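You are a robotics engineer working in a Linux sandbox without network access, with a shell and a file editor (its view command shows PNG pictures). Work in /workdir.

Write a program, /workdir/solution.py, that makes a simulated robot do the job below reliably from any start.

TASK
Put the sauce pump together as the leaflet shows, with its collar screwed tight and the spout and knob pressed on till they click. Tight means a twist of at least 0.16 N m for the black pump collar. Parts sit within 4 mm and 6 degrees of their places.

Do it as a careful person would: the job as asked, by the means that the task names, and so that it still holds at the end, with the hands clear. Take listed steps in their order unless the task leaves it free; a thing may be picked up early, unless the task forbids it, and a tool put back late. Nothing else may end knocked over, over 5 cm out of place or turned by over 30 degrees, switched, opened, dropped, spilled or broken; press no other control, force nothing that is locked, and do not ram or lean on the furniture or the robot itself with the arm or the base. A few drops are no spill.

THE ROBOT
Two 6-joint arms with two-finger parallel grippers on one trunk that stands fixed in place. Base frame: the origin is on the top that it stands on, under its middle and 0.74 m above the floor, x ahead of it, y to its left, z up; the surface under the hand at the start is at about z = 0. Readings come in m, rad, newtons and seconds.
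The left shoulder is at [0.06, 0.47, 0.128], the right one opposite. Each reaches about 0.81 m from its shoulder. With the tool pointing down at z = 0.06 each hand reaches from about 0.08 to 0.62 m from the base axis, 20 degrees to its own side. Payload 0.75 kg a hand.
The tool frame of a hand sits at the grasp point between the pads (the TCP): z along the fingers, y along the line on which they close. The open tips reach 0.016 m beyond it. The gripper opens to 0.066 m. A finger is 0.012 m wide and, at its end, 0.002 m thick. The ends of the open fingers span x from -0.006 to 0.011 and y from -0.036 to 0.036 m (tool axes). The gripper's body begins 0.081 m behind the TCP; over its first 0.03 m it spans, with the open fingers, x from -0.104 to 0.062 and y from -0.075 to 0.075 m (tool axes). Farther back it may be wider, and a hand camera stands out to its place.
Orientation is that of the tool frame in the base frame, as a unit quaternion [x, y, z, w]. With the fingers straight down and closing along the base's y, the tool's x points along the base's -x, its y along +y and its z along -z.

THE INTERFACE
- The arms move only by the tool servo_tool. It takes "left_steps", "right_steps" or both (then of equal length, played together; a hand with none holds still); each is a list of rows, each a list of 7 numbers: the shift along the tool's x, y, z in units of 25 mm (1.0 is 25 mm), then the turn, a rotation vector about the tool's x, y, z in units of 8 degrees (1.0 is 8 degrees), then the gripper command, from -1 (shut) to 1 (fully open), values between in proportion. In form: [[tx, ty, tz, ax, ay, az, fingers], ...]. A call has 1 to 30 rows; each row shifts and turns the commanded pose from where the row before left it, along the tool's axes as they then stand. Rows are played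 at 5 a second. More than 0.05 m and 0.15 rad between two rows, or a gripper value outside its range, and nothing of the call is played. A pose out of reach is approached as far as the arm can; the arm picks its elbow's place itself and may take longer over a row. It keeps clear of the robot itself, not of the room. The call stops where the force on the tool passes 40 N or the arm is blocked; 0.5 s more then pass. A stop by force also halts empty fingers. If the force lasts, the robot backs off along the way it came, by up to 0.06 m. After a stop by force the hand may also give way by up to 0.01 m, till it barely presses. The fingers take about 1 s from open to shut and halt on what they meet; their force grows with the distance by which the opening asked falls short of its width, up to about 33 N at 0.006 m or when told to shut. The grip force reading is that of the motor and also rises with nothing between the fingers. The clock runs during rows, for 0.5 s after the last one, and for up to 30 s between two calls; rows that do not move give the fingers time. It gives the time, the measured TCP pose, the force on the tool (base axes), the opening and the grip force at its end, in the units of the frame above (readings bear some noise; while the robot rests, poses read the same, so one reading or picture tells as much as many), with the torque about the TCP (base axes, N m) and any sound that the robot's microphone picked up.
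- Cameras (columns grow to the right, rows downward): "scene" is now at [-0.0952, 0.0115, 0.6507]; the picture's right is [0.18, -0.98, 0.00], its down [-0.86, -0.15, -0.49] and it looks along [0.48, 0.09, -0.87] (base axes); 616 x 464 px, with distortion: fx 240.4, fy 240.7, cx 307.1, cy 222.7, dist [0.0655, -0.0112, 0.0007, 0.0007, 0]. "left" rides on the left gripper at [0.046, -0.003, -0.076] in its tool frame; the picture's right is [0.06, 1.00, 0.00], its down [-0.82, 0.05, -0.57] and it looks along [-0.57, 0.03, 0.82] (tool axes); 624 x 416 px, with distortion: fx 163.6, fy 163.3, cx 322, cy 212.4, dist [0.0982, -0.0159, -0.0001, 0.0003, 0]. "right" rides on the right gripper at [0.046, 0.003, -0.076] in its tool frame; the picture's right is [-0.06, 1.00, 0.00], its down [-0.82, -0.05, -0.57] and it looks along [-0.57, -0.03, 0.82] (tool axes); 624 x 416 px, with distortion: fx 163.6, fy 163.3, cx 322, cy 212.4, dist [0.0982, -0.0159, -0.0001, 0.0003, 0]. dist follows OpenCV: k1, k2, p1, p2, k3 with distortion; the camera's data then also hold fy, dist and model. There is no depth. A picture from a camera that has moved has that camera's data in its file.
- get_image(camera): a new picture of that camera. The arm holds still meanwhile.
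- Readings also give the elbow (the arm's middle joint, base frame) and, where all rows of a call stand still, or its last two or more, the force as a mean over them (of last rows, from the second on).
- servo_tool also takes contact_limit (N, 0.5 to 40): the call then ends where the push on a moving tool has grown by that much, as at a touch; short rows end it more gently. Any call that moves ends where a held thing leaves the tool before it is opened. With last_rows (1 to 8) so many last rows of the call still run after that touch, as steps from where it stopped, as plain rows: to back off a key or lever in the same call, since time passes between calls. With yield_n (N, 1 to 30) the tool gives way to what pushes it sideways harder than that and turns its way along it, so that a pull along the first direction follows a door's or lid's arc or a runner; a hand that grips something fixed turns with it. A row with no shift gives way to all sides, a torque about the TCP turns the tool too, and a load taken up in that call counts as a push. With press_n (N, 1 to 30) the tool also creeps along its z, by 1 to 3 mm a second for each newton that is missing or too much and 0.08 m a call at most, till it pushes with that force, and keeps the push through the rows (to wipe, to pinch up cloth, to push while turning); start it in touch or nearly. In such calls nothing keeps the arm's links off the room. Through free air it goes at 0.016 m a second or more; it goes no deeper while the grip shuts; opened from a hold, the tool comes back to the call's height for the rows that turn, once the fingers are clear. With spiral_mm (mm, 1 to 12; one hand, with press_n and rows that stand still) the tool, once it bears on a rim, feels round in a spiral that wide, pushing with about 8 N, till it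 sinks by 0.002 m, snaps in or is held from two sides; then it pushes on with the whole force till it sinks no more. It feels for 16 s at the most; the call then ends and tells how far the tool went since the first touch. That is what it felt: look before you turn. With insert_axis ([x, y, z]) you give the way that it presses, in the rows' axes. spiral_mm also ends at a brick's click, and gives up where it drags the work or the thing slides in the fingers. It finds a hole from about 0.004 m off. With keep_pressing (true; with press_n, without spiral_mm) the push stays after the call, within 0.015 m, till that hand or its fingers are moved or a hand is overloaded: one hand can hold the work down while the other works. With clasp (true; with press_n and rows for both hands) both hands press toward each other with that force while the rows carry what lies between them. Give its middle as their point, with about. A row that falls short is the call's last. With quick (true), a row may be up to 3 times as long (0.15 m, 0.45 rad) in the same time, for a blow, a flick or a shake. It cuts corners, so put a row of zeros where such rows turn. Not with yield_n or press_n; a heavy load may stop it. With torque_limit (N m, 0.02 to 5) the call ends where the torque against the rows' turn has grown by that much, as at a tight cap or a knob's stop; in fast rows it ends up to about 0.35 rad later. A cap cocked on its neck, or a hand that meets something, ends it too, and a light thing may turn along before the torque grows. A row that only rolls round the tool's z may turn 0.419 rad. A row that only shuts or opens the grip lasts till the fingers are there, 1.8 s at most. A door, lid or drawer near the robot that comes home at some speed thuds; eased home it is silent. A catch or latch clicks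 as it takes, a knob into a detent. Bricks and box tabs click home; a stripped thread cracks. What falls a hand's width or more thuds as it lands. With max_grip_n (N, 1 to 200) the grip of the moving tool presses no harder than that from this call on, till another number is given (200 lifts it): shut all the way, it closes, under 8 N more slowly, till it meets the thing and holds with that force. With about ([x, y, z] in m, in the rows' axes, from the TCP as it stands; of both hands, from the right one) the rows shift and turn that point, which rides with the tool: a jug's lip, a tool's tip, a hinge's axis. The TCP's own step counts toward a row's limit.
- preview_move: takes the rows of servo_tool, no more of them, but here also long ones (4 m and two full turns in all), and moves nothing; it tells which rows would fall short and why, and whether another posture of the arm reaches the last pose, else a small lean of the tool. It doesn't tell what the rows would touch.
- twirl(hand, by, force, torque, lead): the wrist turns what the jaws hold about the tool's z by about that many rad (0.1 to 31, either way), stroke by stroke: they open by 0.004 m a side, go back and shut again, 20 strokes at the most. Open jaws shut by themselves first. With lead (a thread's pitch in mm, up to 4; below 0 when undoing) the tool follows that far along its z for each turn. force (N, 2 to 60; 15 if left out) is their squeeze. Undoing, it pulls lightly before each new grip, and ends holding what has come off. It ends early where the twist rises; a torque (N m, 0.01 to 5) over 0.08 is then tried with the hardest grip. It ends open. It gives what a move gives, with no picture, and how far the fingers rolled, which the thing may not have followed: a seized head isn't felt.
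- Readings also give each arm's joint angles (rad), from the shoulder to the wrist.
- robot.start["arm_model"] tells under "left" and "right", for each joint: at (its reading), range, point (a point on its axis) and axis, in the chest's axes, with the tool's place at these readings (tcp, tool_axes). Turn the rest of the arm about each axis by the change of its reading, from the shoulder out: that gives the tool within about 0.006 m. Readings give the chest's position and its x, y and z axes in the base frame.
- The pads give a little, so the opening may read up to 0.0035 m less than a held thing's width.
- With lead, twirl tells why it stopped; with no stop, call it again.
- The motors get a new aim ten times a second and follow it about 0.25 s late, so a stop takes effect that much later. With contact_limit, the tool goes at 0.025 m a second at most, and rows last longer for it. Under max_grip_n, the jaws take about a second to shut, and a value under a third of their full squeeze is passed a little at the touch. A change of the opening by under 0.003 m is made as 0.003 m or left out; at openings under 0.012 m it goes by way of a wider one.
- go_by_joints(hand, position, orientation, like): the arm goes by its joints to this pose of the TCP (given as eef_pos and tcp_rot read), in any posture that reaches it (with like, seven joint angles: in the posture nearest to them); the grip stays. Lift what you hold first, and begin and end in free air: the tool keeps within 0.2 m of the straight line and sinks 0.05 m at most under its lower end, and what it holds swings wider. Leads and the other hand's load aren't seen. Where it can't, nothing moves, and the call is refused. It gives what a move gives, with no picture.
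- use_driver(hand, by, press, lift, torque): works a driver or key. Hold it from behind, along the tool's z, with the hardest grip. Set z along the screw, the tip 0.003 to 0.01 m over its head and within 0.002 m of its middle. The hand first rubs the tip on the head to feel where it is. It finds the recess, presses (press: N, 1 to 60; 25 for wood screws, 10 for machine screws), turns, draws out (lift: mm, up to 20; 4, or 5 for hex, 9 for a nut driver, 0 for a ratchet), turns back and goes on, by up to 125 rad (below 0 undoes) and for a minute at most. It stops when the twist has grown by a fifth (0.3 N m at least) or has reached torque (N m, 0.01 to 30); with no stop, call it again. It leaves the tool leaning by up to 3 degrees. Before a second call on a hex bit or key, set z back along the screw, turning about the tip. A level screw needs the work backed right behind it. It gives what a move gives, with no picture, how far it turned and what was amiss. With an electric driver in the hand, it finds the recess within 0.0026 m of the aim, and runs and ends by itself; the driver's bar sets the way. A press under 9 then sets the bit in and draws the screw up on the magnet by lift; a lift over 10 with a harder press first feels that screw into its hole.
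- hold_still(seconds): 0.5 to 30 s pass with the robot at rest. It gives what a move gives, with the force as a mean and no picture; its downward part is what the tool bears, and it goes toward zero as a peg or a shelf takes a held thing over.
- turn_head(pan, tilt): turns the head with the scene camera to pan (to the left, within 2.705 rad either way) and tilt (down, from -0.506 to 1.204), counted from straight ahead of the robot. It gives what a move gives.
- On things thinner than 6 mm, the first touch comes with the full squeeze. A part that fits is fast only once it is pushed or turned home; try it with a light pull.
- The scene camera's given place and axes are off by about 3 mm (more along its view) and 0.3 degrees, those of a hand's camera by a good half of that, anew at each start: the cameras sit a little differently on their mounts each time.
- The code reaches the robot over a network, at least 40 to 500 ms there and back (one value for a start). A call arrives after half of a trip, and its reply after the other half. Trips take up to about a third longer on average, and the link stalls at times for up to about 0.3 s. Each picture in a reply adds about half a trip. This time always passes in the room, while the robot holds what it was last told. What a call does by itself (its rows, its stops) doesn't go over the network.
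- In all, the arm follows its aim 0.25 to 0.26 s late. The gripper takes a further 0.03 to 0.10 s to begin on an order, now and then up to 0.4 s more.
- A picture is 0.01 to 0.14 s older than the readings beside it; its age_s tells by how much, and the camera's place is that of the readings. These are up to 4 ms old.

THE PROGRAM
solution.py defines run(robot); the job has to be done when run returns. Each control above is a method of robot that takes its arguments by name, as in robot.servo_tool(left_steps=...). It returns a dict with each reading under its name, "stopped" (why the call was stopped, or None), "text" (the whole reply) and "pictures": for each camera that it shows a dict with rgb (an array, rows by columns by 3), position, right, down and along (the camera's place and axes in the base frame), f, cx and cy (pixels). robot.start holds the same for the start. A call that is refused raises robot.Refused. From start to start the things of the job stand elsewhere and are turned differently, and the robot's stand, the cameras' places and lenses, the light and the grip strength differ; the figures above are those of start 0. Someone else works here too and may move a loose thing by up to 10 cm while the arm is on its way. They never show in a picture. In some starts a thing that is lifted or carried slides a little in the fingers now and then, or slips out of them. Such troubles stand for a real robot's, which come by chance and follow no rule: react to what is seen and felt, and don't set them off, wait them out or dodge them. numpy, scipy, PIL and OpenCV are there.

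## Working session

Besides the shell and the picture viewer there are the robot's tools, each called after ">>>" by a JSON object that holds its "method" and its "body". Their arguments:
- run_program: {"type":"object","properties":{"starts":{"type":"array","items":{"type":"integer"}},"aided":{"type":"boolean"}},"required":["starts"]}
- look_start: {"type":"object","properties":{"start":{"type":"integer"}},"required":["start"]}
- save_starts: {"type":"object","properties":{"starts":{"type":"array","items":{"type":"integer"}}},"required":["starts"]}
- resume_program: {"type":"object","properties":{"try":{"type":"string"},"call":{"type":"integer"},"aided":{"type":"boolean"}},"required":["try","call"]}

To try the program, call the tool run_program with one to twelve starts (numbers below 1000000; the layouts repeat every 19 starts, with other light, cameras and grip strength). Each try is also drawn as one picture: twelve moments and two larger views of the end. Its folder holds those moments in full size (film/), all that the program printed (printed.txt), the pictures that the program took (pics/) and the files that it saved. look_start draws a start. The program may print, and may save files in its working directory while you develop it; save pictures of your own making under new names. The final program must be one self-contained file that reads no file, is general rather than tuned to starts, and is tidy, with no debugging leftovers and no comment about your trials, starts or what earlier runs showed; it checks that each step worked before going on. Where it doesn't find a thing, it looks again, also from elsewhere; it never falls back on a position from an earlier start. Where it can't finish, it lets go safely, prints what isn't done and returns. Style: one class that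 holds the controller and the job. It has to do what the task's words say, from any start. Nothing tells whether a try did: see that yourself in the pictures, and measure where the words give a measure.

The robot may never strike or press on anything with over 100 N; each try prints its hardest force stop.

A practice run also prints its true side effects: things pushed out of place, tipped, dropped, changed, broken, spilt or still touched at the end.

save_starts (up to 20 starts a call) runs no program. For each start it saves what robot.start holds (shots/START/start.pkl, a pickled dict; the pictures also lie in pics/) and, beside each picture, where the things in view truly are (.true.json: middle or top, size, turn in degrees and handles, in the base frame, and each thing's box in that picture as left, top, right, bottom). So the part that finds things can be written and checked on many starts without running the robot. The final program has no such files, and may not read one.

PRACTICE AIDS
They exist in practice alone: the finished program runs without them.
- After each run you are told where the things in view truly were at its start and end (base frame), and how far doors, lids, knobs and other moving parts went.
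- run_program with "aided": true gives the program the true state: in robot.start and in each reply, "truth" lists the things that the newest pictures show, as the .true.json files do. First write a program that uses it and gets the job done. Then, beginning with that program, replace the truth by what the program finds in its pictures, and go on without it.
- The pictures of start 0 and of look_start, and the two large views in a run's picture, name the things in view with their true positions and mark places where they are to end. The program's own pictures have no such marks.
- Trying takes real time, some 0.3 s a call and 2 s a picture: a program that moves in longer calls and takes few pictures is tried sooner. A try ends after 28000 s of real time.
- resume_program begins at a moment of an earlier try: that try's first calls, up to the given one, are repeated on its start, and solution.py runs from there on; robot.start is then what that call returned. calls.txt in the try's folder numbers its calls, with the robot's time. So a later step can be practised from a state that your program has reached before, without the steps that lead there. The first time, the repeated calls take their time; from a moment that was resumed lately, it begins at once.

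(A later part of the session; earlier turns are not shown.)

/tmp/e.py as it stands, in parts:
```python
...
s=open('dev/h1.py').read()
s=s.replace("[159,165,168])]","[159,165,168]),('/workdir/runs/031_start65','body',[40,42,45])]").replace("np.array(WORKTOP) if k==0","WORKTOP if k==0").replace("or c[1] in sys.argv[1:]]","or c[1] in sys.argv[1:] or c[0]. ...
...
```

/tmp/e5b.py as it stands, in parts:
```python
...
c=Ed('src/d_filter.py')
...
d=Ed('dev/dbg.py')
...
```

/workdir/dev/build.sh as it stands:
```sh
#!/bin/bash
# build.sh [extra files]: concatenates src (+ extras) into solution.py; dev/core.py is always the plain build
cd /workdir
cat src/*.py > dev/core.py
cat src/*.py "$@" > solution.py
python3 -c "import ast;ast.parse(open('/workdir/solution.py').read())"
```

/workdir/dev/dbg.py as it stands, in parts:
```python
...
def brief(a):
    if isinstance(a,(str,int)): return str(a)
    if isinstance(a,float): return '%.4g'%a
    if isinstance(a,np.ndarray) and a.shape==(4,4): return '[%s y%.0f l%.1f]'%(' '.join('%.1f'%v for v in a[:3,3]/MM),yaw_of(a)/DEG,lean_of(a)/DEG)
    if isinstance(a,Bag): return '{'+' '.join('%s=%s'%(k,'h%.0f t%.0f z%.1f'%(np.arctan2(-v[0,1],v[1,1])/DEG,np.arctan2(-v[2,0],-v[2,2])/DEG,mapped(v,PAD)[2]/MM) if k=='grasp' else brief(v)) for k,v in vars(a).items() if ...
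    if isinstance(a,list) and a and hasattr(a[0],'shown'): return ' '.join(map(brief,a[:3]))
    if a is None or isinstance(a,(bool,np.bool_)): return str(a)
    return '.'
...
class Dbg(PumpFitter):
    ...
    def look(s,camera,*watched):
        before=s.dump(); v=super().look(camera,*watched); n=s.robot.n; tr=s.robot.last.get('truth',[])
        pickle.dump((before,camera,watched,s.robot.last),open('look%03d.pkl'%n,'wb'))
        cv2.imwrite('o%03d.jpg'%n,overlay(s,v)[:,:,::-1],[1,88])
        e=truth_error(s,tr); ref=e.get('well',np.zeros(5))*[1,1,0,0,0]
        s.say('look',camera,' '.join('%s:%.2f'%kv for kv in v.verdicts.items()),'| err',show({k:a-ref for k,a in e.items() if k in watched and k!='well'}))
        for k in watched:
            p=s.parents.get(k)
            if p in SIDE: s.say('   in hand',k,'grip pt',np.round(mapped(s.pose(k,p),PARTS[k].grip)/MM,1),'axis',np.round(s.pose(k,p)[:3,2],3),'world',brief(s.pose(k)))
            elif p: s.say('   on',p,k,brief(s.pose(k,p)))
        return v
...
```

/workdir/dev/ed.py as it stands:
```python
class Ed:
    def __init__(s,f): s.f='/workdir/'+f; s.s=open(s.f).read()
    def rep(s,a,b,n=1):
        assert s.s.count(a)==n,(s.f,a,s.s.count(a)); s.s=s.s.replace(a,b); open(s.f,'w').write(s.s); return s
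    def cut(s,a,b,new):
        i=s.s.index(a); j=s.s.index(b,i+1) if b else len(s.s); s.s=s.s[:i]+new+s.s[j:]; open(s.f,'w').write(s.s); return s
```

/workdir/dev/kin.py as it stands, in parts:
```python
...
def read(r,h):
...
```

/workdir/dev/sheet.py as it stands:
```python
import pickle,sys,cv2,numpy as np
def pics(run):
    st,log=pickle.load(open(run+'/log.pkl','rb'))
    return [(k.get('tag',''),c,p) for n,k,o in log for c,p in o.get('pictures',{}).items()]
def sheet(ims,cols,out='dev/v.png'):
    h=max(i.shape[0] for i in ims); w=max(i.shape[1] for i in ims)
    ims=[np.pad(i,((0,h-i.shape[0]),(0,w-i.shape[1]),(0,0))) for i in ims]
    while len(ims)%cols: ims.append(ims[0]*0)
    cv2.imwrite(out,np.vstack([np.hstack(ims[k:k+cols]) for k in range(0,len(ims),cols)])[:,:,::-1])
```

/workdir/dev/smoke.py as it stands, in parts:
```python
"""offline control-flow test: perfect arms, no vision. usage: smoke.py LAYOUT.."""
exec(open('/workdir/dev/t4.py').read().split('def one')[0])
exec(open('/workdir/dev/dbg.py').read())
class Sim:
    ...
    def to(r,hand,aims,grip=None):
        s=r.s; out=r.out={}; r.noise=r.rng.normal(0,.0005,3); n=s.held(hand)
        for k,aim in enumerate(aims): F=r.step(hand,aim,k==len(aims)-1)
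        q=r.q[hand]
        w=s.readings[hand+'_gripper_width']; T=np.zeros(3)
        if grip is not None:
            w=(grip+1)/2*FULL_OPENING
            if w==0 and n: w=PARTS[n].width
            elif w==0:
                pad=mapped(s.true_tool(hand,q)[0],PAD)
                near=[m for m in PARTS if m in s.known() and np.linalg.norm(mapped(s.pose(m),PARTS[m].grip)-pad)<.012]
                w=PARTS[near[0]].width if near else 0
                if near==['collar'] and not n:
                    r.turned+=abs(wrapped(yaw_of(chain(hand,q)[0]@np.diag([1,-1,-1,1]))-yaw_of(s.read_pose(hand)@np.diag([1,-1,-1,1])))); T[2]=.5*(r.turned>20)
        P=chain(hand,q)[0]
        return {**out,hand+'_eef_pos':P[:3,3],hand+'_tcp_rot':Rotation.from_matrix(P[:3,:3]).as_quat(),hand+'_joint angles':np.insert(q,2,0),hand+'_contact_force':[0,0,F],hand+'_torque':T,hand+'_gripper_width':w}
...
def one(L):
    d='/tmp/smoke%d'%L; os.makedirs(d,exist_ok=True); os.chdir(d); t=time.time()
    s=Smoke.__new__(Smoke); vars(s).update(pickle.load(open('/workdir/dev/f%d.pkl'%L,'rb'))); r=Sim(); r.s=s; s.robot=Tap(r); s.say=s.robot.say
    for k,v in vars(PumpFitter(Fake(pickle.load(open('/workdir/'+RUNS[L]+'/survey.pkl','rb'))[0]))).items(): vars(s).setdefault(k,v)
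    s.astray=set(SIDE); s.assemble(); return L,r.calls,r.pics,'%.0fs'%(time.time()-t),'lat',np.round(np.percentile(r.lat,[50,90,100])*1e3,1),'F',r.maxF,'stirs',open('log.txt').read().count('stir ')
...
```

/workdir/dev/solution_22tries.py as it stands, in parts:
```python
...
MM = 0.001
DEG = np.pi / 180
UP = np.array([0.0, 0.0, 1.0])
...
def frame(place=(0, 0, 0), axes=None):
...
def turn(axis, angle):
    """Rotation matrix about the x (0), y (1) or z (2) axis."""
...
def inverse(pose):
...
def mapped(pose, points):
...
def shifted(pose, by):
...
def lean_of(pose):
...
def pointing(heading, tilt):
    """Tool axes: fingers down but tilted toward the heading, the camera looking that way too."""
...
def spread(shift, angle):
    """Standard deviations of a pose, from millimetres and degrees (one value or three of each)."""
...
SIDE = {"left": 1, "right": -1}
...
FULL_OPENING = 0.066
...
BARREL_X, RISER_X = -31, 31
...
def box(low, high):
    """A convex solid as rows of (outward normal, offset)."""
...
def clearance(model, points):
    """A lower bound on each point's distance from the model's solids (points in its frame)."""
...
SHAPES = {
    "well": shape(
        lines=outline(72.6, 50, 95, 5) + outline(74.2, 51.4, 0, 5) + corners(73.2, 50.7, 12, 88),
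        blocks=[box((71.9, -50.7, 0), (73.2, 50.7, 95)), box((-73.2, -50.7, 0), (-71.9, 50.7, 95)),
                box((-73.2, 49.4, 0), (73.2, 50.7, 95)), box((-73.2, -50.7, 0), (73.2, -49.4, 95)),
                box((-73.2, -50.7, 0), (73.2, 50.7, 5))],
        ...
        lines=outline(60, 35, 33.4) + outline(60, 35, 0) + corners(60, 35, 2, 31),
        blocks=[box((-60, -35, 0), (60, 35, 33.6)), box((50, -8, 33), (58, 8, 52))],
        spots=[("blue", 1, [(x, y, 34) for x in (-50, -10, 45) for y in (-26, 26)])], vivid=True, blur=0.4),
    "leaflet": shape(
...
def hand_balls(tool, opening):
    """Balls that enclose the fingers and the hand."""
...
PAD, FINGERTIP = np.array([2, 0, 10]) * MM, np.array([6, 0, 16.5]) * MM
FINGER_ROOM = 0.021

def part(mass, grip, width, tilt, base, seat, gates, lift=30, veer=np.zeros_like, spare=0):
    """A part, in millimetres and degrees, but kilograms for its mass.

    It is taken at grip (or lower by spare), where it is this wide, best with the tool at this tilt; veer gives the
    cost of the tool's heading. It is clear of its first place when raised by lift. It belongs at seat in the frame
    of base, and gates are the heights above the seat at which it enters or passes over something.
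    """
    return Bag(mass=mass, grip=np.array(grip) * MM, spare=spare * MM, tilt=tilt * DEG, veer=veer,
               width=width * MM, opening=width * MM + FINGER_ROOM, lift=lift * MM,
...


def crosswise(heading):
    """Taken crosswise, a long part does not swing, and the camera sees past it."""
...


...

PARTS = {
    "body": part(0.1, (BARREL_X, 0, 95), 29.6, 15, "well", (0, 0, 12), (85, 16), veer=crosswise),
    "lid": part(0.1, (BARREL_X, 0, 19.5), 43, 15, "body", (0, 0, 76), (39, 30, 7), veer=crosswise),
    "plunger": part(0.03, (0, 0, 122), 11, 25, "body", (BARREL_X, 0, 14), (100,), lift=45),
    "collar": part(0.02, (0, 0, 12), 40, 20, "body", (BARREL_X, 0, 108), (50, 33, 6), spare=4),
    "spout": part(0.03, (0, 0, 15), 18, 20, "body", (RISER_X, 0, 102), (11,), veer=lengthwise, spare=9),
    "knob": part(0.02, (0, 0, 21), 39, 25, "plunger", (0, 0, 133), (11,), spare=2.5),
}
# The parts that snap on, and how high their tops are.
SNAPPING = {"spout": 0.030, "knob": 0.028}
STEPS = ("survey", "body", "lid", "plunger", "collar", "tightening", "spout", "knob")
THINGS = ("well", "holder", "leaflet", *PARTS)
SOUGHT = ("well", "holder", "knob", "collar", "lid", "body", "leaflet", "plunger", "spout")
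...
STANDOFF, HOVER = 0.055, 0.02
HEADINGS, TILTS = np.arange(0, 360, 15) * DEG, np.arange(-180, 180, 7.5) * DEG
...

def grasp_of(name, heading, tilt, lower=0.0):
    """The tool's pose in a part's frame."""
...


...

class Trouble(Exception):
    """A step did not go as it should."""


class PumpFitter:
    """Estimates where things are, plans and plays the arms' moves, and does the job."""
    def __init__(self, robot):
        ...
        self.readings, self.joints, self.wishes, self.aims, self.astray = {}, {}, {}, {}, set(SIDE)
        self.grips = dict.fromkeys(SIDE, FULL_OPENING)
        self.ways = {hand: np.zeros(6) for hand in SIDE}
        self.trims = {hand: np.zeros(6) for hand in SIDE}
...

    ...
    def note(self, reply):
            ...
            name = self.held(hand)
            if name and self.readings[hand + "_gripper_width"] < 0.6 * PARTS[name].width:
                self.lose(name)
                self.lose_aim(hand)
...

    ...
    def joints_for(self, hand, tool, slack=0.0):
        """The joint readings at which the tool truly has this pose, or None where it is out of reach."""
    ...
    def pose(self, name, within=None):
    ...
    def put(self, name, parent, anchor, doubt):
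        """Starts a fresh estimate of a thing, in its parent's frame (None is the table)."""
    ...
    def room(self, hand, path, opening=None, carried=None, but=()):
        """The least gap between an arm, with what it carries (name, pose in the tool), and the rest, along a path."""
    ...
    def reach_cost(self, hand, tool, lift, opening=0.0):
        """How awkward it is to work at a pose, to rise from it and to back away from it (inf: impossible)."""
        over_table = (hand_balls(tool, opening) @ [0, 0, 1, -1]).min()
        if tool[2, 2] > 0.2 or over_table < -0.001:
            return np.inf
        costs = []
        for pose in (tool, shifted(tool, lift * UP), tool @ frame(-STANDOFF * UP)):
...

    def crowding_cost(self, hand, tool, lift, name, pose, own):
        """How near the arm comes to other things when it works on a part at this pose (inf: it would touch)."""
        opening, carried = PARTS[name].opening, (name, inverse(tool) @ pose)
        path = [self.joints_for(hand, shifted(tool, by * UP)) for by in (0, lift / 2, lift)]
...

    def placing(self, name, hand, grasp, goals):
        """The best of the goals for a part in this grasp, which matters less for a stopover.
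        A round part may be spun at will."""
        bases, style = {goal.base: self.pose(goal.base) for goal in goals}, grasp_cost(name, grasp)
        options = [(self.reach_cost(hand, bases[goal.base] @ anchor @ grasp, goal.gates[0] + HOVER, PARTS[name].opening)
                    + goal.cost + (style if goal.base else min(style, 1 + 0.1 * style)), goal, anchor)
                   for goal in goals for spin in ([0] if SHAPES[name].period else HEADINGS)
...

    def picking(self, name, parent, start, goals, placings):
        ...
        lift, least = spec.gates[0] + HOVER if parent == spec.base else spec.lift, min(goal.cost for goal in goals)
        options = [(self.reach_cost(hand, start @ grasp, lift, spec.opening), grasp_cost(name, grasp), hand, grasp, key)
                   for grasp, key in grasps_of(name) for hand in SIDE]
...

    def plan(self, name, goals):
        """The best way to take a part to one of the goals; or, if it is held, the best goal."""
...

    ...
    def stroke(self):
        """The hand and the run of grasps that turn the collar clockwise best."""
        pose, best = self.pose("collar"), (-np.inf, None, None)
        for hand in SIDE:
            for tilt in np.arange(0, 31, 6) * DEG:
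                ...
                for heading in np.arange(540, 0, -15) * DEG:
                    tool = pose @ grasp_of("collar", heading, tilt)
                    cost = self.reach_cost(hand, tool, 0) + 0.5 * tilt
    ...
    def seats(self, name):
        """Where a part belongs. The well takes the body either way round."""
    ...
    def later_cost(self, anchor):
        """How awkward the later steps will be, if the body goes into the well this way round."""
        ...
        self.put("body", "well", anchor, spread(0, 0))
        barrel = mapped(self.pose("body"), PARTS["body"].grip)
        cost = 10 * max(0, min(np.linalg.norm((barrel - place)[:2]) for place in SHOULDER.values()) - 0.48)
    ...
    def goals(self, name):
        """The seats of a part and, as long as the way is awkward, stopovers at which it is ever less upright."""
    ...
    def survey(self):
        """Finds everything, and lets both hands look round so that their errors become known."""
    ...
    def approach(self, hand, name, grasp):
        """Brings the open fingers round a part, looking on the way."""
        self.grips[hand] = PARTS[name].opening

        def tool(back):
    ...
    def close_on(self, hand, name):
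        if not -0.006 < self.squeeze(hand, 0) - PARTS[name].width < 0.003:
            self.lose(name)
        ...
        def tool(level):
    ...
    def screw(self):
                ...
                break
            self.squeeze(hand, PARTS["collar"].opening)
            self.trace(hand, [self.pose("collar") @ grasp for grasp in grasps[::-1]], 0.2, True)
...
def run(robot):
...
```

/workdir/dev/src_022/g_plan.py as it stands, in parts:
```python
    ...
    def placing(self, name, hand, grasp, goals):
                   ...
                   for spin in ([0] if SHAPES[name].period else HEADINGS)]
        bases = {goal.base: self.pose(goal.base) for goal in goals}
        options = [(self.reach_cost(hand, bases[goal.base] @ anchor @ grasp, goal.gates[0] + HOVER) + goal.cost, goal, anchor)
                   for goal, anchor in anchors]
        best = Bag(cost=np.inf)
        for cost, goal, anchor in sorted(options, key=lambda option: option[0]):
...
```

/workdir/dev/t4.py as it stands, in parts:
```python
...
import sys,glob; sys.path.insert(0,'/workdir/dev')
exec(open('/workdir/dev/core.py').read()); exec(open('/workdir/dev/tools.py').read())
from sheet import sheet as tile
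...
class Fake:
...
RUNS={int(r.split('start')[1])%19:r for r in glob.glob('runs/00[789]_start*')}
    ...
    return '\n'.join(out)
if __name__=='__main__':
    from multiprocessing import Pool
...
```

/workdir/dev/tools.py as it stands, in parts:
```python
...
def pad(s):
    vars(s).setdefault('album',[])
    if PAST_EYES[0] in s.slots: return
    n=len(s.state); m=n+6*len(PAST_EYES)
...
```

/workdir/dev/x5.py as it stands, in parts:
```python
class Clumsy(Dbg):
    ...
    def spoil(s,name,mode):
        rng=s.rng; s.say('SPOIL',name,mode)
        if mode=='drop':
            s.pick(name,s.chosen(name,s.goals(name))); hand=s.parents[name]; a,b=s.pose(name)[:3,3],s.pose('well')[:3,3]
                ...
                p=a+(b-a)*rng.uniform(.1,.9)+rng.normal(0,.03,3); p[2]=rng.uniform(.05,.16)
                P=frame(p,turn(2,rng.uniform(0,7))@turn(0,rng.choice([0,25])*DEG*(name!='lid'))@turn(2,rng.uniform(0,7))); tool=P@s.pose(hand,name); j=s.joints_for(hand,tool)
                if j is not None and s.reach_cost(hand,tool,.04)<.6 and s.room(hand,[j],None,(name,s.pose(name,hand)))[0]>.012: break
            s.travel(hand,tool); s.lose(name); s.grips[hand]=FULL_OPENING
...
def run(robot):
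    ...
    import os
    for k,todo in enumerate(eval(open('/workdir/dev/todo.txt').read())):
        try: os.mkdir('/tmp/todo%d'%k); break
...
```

View /workdir/dev/v.png

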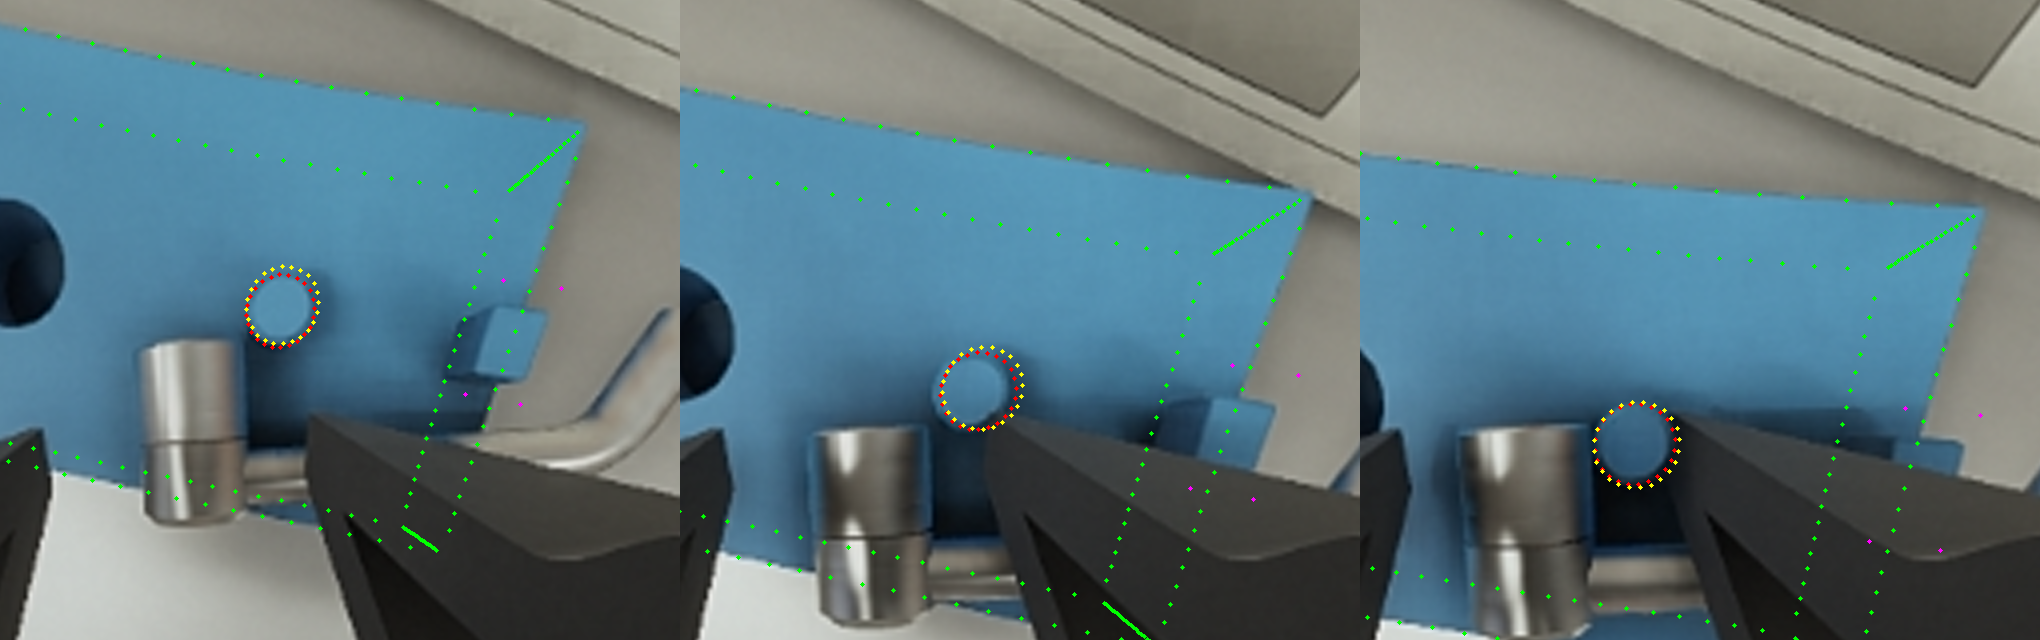

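```bash
cd /workdir && cat > /tmp/e2.py <<'EOF'
exec(open('dev/ed.py').read())
Ed('src/b_shapes.py').rep('''box((50, -8, 33), (58, 8, 52))],
''','''box((50, -5, 33), (58, 5, 52))], drums=[(20, 33, 46, 5.3)],
''')
Ed('src/c_job.py').cut('def part(','def crosswise','''def part(mass, holds, tilt, base, seat, gates, lift=30, veer=np.zeros_like):
    """A part, in millimetres and degrees, but kilograms for its mass.

    The pads take it at one of its holds (width, x, z, lean of the hold's axis), the best one first, and best with
    the tool at this tilt; veer gives the cost of the tool's heading. It is clear of its first place when raised by
    lift. It belongs at seat in the frame of base, and gates are the heights above the seat at which it enters or
    passes over something.
    """
    holds = [Bag(width=width * MM, opening=width * MM + FINGER_ROOM, place=np.array([x, 0, z]) * MM,
                 axes=turn(1, lean * DEG)) for width, x, z, lean in holds]
    return Bag(mass=mass, holds=holds, tilt=tilt * DEG, veer=veer, lift=lift * MM,
               base=base, seat=frame(np.array(seat) * MM), gates=np.array(gates) * MM)


''').cut('PARTS = {','# The parts that snap','''PARTS = {
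    "body": part(0.1, [(29.6, BARREL_X, 95, 0), (29.6, BARREL_X, 55, 0), (14.2, RISER_X, 75, 0)], 15,
                 "well", (0, 0, 12), (85, 16), veer=crosswise),
    "lid": part(0.1, [(43, BARREL_X, 19.5, 0)], 15, "body", (0, 0, 76), (39, 30, 7), veer=crosswise),
    "plunger": part(0.03, [(11, 0, 122, 0), (11, 0, 92, 0), (22.4, 0, 69, 0)], 25,
                    "body", (BARREL_X, 0, 14), (100,), lift=45),
    "collar": part(0.02, [(40, 0, 12, 0), (40, 0, 8, 0)], 20, "body", (BARREL_X, 0, 108), (50, 33, 6)),
    "spout": part(0.03, [(18, 0, 15, 0), (18, 0, 6, 0), (9.6, 26, 22.4, 90), (9.6, 52, 22.4, 90)], 20,
                  "body", (RISER_X, 0, 102), (11,), veer=lengthwise),
    "knob": part(0.02, [(39, 0, 21, 0), (39, 0, 18.5, 0)], 25, "plunger", (0, 0, 133), (11,)),
}
''')
Ed('src/d_filter.py').cut('def grasp_of(','class Trouble','''def grasp_of(hold, heading, tilt):
    """The tool's pose in a part's frame."""
    return frame(hold.place, hold.axes @ pointing(heading, tilt)) @ frame(-PAD)


def hold_of(name, grasp):
    """The hold of a part that a grasp takes."""
    pads = mapped(grasp, PAD)
    return min(PARTS[name].holds, key=lambda hold: np.linalg.norm(hold.place - pads))


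@lru_cache(None)
def grasps_of(name):
    """The grasps in which nothing but the pads meets a part. Those that are alike share a key."""
    grasps = []
    for (index, hold), heading, tilt in product(enumerate(PARTS[name].holds), HEADINGS, TILTS):
        grasp = grasp_of(hold, heading, tilt)
        balls = np.vstack([hand_balls(grasp, opening) for opening in (hold.opening, hold.width + 0.004)])
        if np.all(clearance(SHAPES[name], balls[:, :3]) > balls[:, 3] - 0.0005):
            grasps.append(Bag(pose=grasp, opening=hold.opening, style=grasp_cost(name, grasp),
                              key=(index, heading * SHAPES[name].period, tilt)))
    return grasps


def grasp_cost(name, grasp):
    """How far a grasp is from the one that suits a part best."""
    spec = PARTS[name]
    heading, tilt = np.arctan2(-grasp[0, 1], grasp[1, 1]), np.arctan2(-grasp[2, 0], -grasp[2, 2])
    aside = np.linalg.norm(hold_of(name, grasp).place - spec.holds[0].place)
    return spec.veer(heading) + 3 * (tilt - spec.tilt) ** 2 + 150 * aside


''').rep('''            if name and self.readings[hand + "_gripper_width"] < 0.6 * PARTS[name].width:
''','''            if name and self.readings[hand + "_gripper_width"] < 0.6 * self.holds[hand].width:
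''').rep('''        self.grips = dict.fromkeys(SIDE, FULL_OPENING)
''','''        self.grips, self.holds = dict.fromkeys(SIDE, FULL_OPENING), {}
''')
Ed('src/g_plan.py').rep('''        over_table = (hand_balls(tool, opening) @ [0, 0, 1, -1]).min()
        if tool[2, 2] > 0.2 or over_table < -0.001:
            return np.inf
''','''        if tool[2, 2] > 0.2 or (over_table := (hand_balls(tool, opening) @ [0, 0, 1, -1]).min()) < -0.001:
            return np.inf
''').cut('''        opening, carried = PARTS[name].opening''','''    def placing''','''        hold, carried = hold_of(name, inverse(pose) @ tool), (name, inverse(tool) @ pose)
        path = [self.joints_for(hand, shifted(tool, by * UP)) for by in (0, lift / 2, lift)]
        path += [self.joints_for(hand, tool @ frame(-by * UP)) for by in (STANDOFF / 2, STANDOFF)]
        if (any(joints is None for joints in path) or self.room(hand, path, hold.opening, but=[name]).min() < -0.001
                or self.room(hand, path[:1], hold.width + 0.004, but=[name])[0] < -0.001):
            return np.inf
        gap = min(self.room(hand, path, hold.opening, but=[name, *own, None]).min(),
                  self.room(hand, path[2:3], hold.opening, carried, but=[*own, None])[0] + 0.01)
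        return 2 * max(0, 1 - gap / 0.03) ** 2

''').rep('''        bases, style = {goal.base: self.pose(goal.base) for goal in goals}, grasp_cost(name, grasp)
        options = [(self.reach_cost(hand, bases[goal.base] @ anchor @ grasp, goal.gates[0] + HOVER, PARTS[name].opening)
''','''        bases = {goal.base: self.pose(goal.base) for goal in goals}
        style, opening = grasp_cost(name, grasp), hold_of(name, grasp).opening
        options = [(self.reach_cost(hand, bases[goal.base] @ anchor @ grasp, goal.gates[0] + HOVER, opening)
''').cut('''        options = [(self.reach_cost(hand, start @ grasp, lift, spec.opening)''','''    def plan(''','''        options = [(self.reach_cost(hand, start @ grasp.pose, lift, grasp.opening), hand, grasp)
                   for grasp in grasps_of(name) for hand in SIDE]
        best = Bag(cost=np.inf)
        for cost, hand, grasp in sorted(options, key=lambda option: option[0] + option[2].style):
            if cost + least + min(grasp.style, 1 + 0.1 * grasp.style) >= best.cost:
                continue
            if (hand, grasp.key) not in placings:
                placings[hand, grasp.key] = self.placing(name, hand, grasp.pose, goals).cost
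            cost += placings[hand, grasp.key]
            if cost < best.cost:
                cost += self.crowding_cost(hand, start @ grasp.pose, lift, name, start, own)
            if cost < best.cost:
                best = Bag(cost=cost, hand=hand, grasp=grasp.pose, lift=lift)
        return best

''').rep('''        pose, best = self.pose("collar"), (-np.inf, None, None)
''','''        pose, hold, best = self.pose("collar"), PARTS["collar"].holds[0], (-np.inf, None, None)
''').rep('grasp_of("collar", ','grasp_of(hold, ',2).rep('PARTS["body"].grip','PARTS["body"].holds[0].place')
Ed('src/h_steps.py').rep('''        self.grips[hand] = PARTS[name].opening
''','''        self.holds[hand] = hold_of(name, grasp)
        self.grips[hand] = self.holds[hand].opening
''').rep('- PARTS[name].width <','- self.holds[hand].width <').rep('PARTS["collar"].opening','self.holds[hand].opening')
Ed('dev/dbg.py').rep('PARTS[k].grip','s.holds[p].place').rep("'h%.0f t%.0f z%.1f'%(np.arctan2(-v[0,1],v[1,1])/DEG,np.arctan2(-v[2,0],-v[2,2])/DEG,mapped(v,PAD)[2]/MM)","'h%.0f t%.0f x%.0f z%.1f'%(np.arctan2(-v[0,1],v[1,1])/DEG,np.arctan2(-v[2,0],-v[2,2])/DEG,mapped(v,PAD)[0]/MM,mapped(v,PAD)[2]/MM)")
Ed('dev/smoke.py').rep('w=PARTS[n].width','w=s.holds[hand].width').rep('PARTS[m].grip','hold_of(m,s.pose(hand,m)).place').rep('w=PARTS[near[0]].width','w=s.holds[hand].width')
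Ed('dev/tools.py').rep("    vars(s).setdefault('album',[])\n","    vars(s).setdefault('album',[]); vars(s).setdefault('holds',{})\n")
EOF
python3 /tmp/e2.py && dev/build.sh && awk 'length>120{print FILENAME":"FNR}' src/*.py; cp dev/solution_22tries.py solution.py; sed -n 1,12p dev/t4.py | cut -c1-250; grep -n "pad(" dev/*.py | head -5 | cut -c1-120
```

```text
"""offline: detection + survey looks on the recorded surveys"""
import os; os.environ['OMP_NUM_THREADS']=os.environ['OPENBLAS_NUM_THREADS']='1'
import sys,glob; sys.path.insert(0,'/workdir/dev')
exec(open('/workdir/dev/core.py').read()); exec(open('/workdir/dev/tools.py').read())
from sheet import sheet as tile
cv2.setNumThreads(1)
class Fake:
    def __init__(s,st): s.start=st; s.next=st
    def get_image(s,camera): return s.next
RUNS={int(r.split('start')[1])%19:r for r in glob.glob('runs/00[789]_start*')}
def one(L,verbose=False):
    st,log=pickle.load(open(RUNS[L]+'/survey.pkl','rb')); f=Fake(st); s=PumpFitter(f); out=[]; ims=[]
dev/dbg.py:63:    s=Dbg.__new__(Dbg); d=pickle.load(open(path,'rb')); vars(s).update(d[0] if isinstance(d,tuple) else d)
dev/h1.py:17:            s,c,w,r=load(run,n); pad(s)
dev/h1.py:20:        s,c,w,r=load(run,n); pad(s)
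dev/lk.py:10:    s=(cls or PumpFitter).__new__(cls or PumpFitter); vars(s).update(b); s.robot=Replay(r); vars(s).setdefa
dev/sheet.py:7:    ims=[np.pad(i,((0,h-i.shape[0]),(0,w-i.shape[1]),(0,0))) for i in ims]
```

```bash
cd /workdir && cat > dev/g1.py <<'EOF'
"""offline: plans for parts lying awkwardly"""
exec(open('/workdir/dev/t4.py').read().split('def one')[0])
def load(L,upto):
    s=PumpFitter.__new__(PumpFitter); vars(s).update(pickle.load(open('/workdir/dev/f%d.pkl'%L,'rb')))
    for k,v in vars(PumpFitter(Fake(pickle.load(open('/workdir/'+RUNS[L]+'/survey.pkl','rb'))[0]))).items(): vars(s).setdefault(k,v)
    for n in list(PARTS)[:list(PARTS).index(upto)]:
        seat=min(s.seats(n),key=lambda g:s.later_cost(g.anchor)) if n=='body' else s.seats(n)[0]
        s.put(n,seat.base,seat.anchor,spread(0,0))
    return s
def desc(v): return 'x%.0f z%.0f'%tuple(mapped(v,PAD)[[0,2]]/MM)
def route(s,n):
    out=[]; t=time.time()
    for k in range(4):
        G=s.goals(n); w=s.plan(n,G)
        if w.cost==np.inf: out.append('NONE'); break
        g=s.placing(n,w.hand,w.grasp,G); out.append('%s %s %.1f->%s l%.0f'%(w.hand[0],desc(w.grasp),w.cost,g.base,lean_of(g.anchor)/DEG))
        if g.base: break
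        s.put(n,None,g.anchor,spread(0,0))
    return ' | '.join(out)+'  %.0fs'%(time.time()-t)
def case(a):
    L,n,rel,P=a; s=load(L,n); s.put(n,None,s.pose(rel)@P,spread(0,0)); return L,n,rel,route(s,n)
if __name__=='__main__':
    print({n:len(grasps_of(n)) for n in PARTS})
    side=turn(0,90*DEG)
    C=[(17,'spout','holder',frame((.004,-.008,.0431),side)),(17,'spout','holder',frame((.004,.004,.0431),side)),(3,'spout','holder',frame((.004,.004,.0431),side)),(5,'spout','holder',frame((0,-.037,.0095),side)),
       (5,'spout','well',frame((0,-.053,.0095),side)),(8,'spout','well',frame((0,.083,.0095),side)),(5,'plunger','holder',frame((-.07,.047,.0112),turn(2,90*DEG)@side)),(8,'plunger','holder',frame((-.005,.07,.045),side)),
       (8,'body','well',frame((0,.057,.113),side))]
    from multiprocessing import Pool
    with Pool(2) as p:
        for o in p.imap(case,C): print(*o,flush=True)
EOF
time timeout 570 python3 dev/g1.py
```

```text
{'body': 2074, 'lid': 464, 'plunger': 2928, 'collar': 2304, 'spout': 2990, 'knob': 2304}
17 spout holder r x26 z22 3.8->None l0 | r x0 z15 0.1->body l0  27s
17 spout holder NONE  70s
3 spout holder NONE  89s
5 spout holder r x0 z6 15.7->None l90 | l x0 z6 9.8->body l0  71s
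5 spout well NONE  68s
8 spout well l x0 z6 13.1->None l90 | l x0 z6 7.9->body l0  93s
5 plunger holder NONE  46s
8 plunger holder r x0 z122 3.3->None l0 | r x0 z122 0.0->body l0  36s
8 body well r x-31 z95 1.3->well l0  43s
real	5m2.466s
user	9m46.087s
sys	0m0.450s
```

```bash
cd /workdir && cat > /tmp/e3.py <<'EOF'
exec(open('dev/ed.py').read())
Ed('src/c_job.py').cut('def part(','def crosswise','''def hold(width, x, z, lean=0, room=21):
    """A round stretch of a part that the pads can take, with the fingers opened by room beyond its width."""
    return Bag(width=width * MM, opening=(width + room) * MM, place=np.array([x, 0, z]) * MM, axes=turn(1, lean * DEG))


def part(mass, holds, tilt, base, seat, gates, lift=30, veer=np.zeros_like):
    """A part, in millimetres and degrees, but kilograms for its mass.

    It is best taken at the first of its holds, with the tool at this tilt; the others serve where it lies awkwardly.
    veer gives the cost of the tool's heading. It is clear of its first place when raised by lift. It belongs at seat
    in the frame of base, and gates are the heights above the seat at which it enters or passes over something.
    """
    return Bag(mass=mass, holds=holds, tilt=tilt * DEG, veer=veer, lift=lift * MM,
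               base=base, seat=frame(np.array(seat) * MM), gates=np.array(gates) * MM)


''').cut('PARTS = {','# The parts that snap','''PARTS = {
    "body": part(0.1, [hold(29.6, BARREL_X, 95), hold(29.6, BARREL_X, 55, room=14), hold(14.2, RISER_X, 75, room=14)],
                 15, "well", (0, 0, 12), (85, 16), veer=crosswise),
    "lid": part(0.1, [hold(43, BARREL_X, 19.5)], 15, "body", (0, 0, 76), (39, 30, 7), veer=crosswise),
    "plunger": part(0.03, [hold(11, 0, 122), hold(11, 0, 105, room=11), hold(11, 0, 88, room=11)],
                    25, "body", (BARREL_X, 0, 14), (100,), lift=45),
    "collar": part(0.02, [hold(40, 0, 12), hold(40, 0, 8)], 20, "body", (BARREL_X, 0, 108), (50, 33, 6)),
    "spout": part(0.03, [hold(18, 0, 15), hold(18, 0, 6), *(hold(9.6, x, 22.4, 90, 11) for x in (24, 38, 52))],
                  20, "body", (RISER_X, 0, 102), (11,), veer=lengthwise),
    "knob": part(0.02, [hold(39, 0, 21), hold(39, 0, 18.5)], 25, "plunger", (0, 0, 133), (11,)),
}
''')
EOF
python3 /tmp/e3.py && sed -i 's/^def hold(width, x, z/def round_hold(width, x, z/' src/c_job.py && sed -i 's/^def round_hold(/def hold(/' src/c_job.py && dev/build.sh && cp dev/solution_22tries.py solution.py && cat > /tmp/prof.py <<'EOF'
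import sys; sys.argv=['x']
src=open('/workdir/dev/g1.py').read().split("if __name__")[0]; exec(src)
import cProfile,pstats
grasps_of('spout')
cProfile.run("print(case((17,'spout','holder',frame((.004,.004,.0431),turn(0,90*DEG)))))",'/tmp/p.out')
pstats.Stats('/tmp/p.out').sort_stats('cumtime').print_stats(16)
EOF
timeout 560 python3 /tmp/prof.py | cut -c1-130 | grep -v '^$'
```

```text
(17, 'spout', 'holder', 'r x24 z22 10.6->None l90 | l x24 z22 5.5->body l0  153s')
Fri Jan  1 20:21:08 2027    /tmp/p.out
         148820024 function calls (141459422 primitive calls) in 164.790 seconds
   Ordered by: cumulative time
   List reduced from 349 to 16 due to restriction <16>
   ncalls  tottime  percall  cumtime  percall filename:lineno(function)
        1    0.000    0.000  164.790  164.790 {built-in method builtins.exec}
        1    0.000    0.000  164.790  164.790 <string>:1(<module>)
        1    0.000    0.000  164.790  164.790 <string>:20(case)
      113    2.373    0.021  163.274    1.445 <string>:1375(picking)
        1    0.000    0.000  153.261  153.261 <string>:11(route)
        2    0.019    0.010  133.327   66.663 <string>:1492(goals)
   925236    5.768    0.000   98.881    0.000 <string>:1331(reach_cost)
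   381150    4.445    0.000   73.860    0.000 <string>:707(joints_for)
       17    0.002    0.000   64.284    3.781 <string>:1394(plan)
     4805    0.914    0.000   57.140    0.012 <string>:1356(placing)
     3750    0.160    0.000   54.749    0.015 <string>:1344(crowding_cost)
    10056    0.144    0.000   49.627    0.005 <string>:1257(room)
   322999    7.632    0.000   32.680    0.000 <string>:134(weight_torques)
    10080    0.270    0.000   25.312    0.003 <string>:1133(gap)
    33440    0.142    0.000   23.899    0.001 <string>:784(balls)
   392126    9.041    0.000   23.722    0.000 <string>:100(chain)
```

```bash
cd /workdir && python3 - <<'EOF'
exec(open('dev/ed.py').read())
Ed('dev/x5.py').rep('''        if mode=='drop':''','''        if mode in('drop','near'):''').rep('''tool=P@s.pose(hand,name); j=''','''P=P if mode=='drop' else frame(a+(b-a)/np.linalg.norm(b-a)*rng.uniform(0,.05)+rng.normal(0,.008,3)+rng.uniform(0,.05)*UP,cv2.Rodrigues(rng.normal(0,[.12,.12,.25]))[0]@s.pose(name)[:3,:3]); tool=P@s.pose(hand,name); j=''').rep("s.reach_cost(hand,tool,.04)<.6 and","s.reach_cost(hand,tool,.04)<(.6 if mode=='drop' else 3) and")
open('dev/todo.txt','w').write(repr([dict.fromkeys(c.split(),'near') for c in ['plunger spout','body spout','plunger spout knob','lid plunger spout','collar spout','body plunger spout','spout knob','plunger collar spout']]))
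EOF
rm -rf /tmp/todo?; dev/build.sh dev/tools.py dev/dbg.py dev/x5.py; grep -n "^QUIET" dev/dbg.py | cut -c1-700; cat dev/sum.sh; cat dev/tr.py | cut -c1-200
```

```text
22:QUIET=set('possible candidates weigh leads news picking listen seated judged refitted attempt empty_hands home support seat_of jostle chosen review snapshot restore placing steer read_pose note follow held load known family true_tool joints_for located pose put attach loosened shoot balls in_sight marks projected guesses refined fitted accept hue verdicts sightings gap play aim_for lose_aim straight room grasp reach_cost crowding_cost seats look glide trace bear slide sight seek squeeze root missing twist_on muster close_on'.split())
#!/bin/bash
for d in "$@"; do echo "== $d"; grep '>>\|!!\|= find False\|pick \|END\|stir\|= sits False' $d/log.txt | grep -v '!! fit\|!! assemble\|!! approach\|!! pick\|!! deliver' | sed 's/  */ /g; s/\[[-0-9. yl]*\] \[[-0-9. yl]*\]//; s/servo_tool None //' | cut -c1-${W:-150}; done
import sys,glob,pickle
sys.path.insert(0,'/workdir/dev')
import core,types
sys.modules['<run_path>']=core
import __main__
run=sys.argv[1]; keys=sys.argv[2].split(','); lo=int(sys.argv[3]) if len(sys.argv)>3 else 0; hi=int(sys.argv[4]) if len(sys.argv)>4 else 9999
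for f in sorted(glob.glob(run+'/look*.pkl')):
    n=int(f[-7:-4])
    if lo<=n<=hi:
        b,c,w,r=pickle.load(open(f,'rb'))
        print(n,' | '.join('%s %s y%s t%s'%(k,t['centre'],t['yaw'],t['tilt']) for k in keys for t in r.get('truth',[]) if t['name'].endswith(k)))
```

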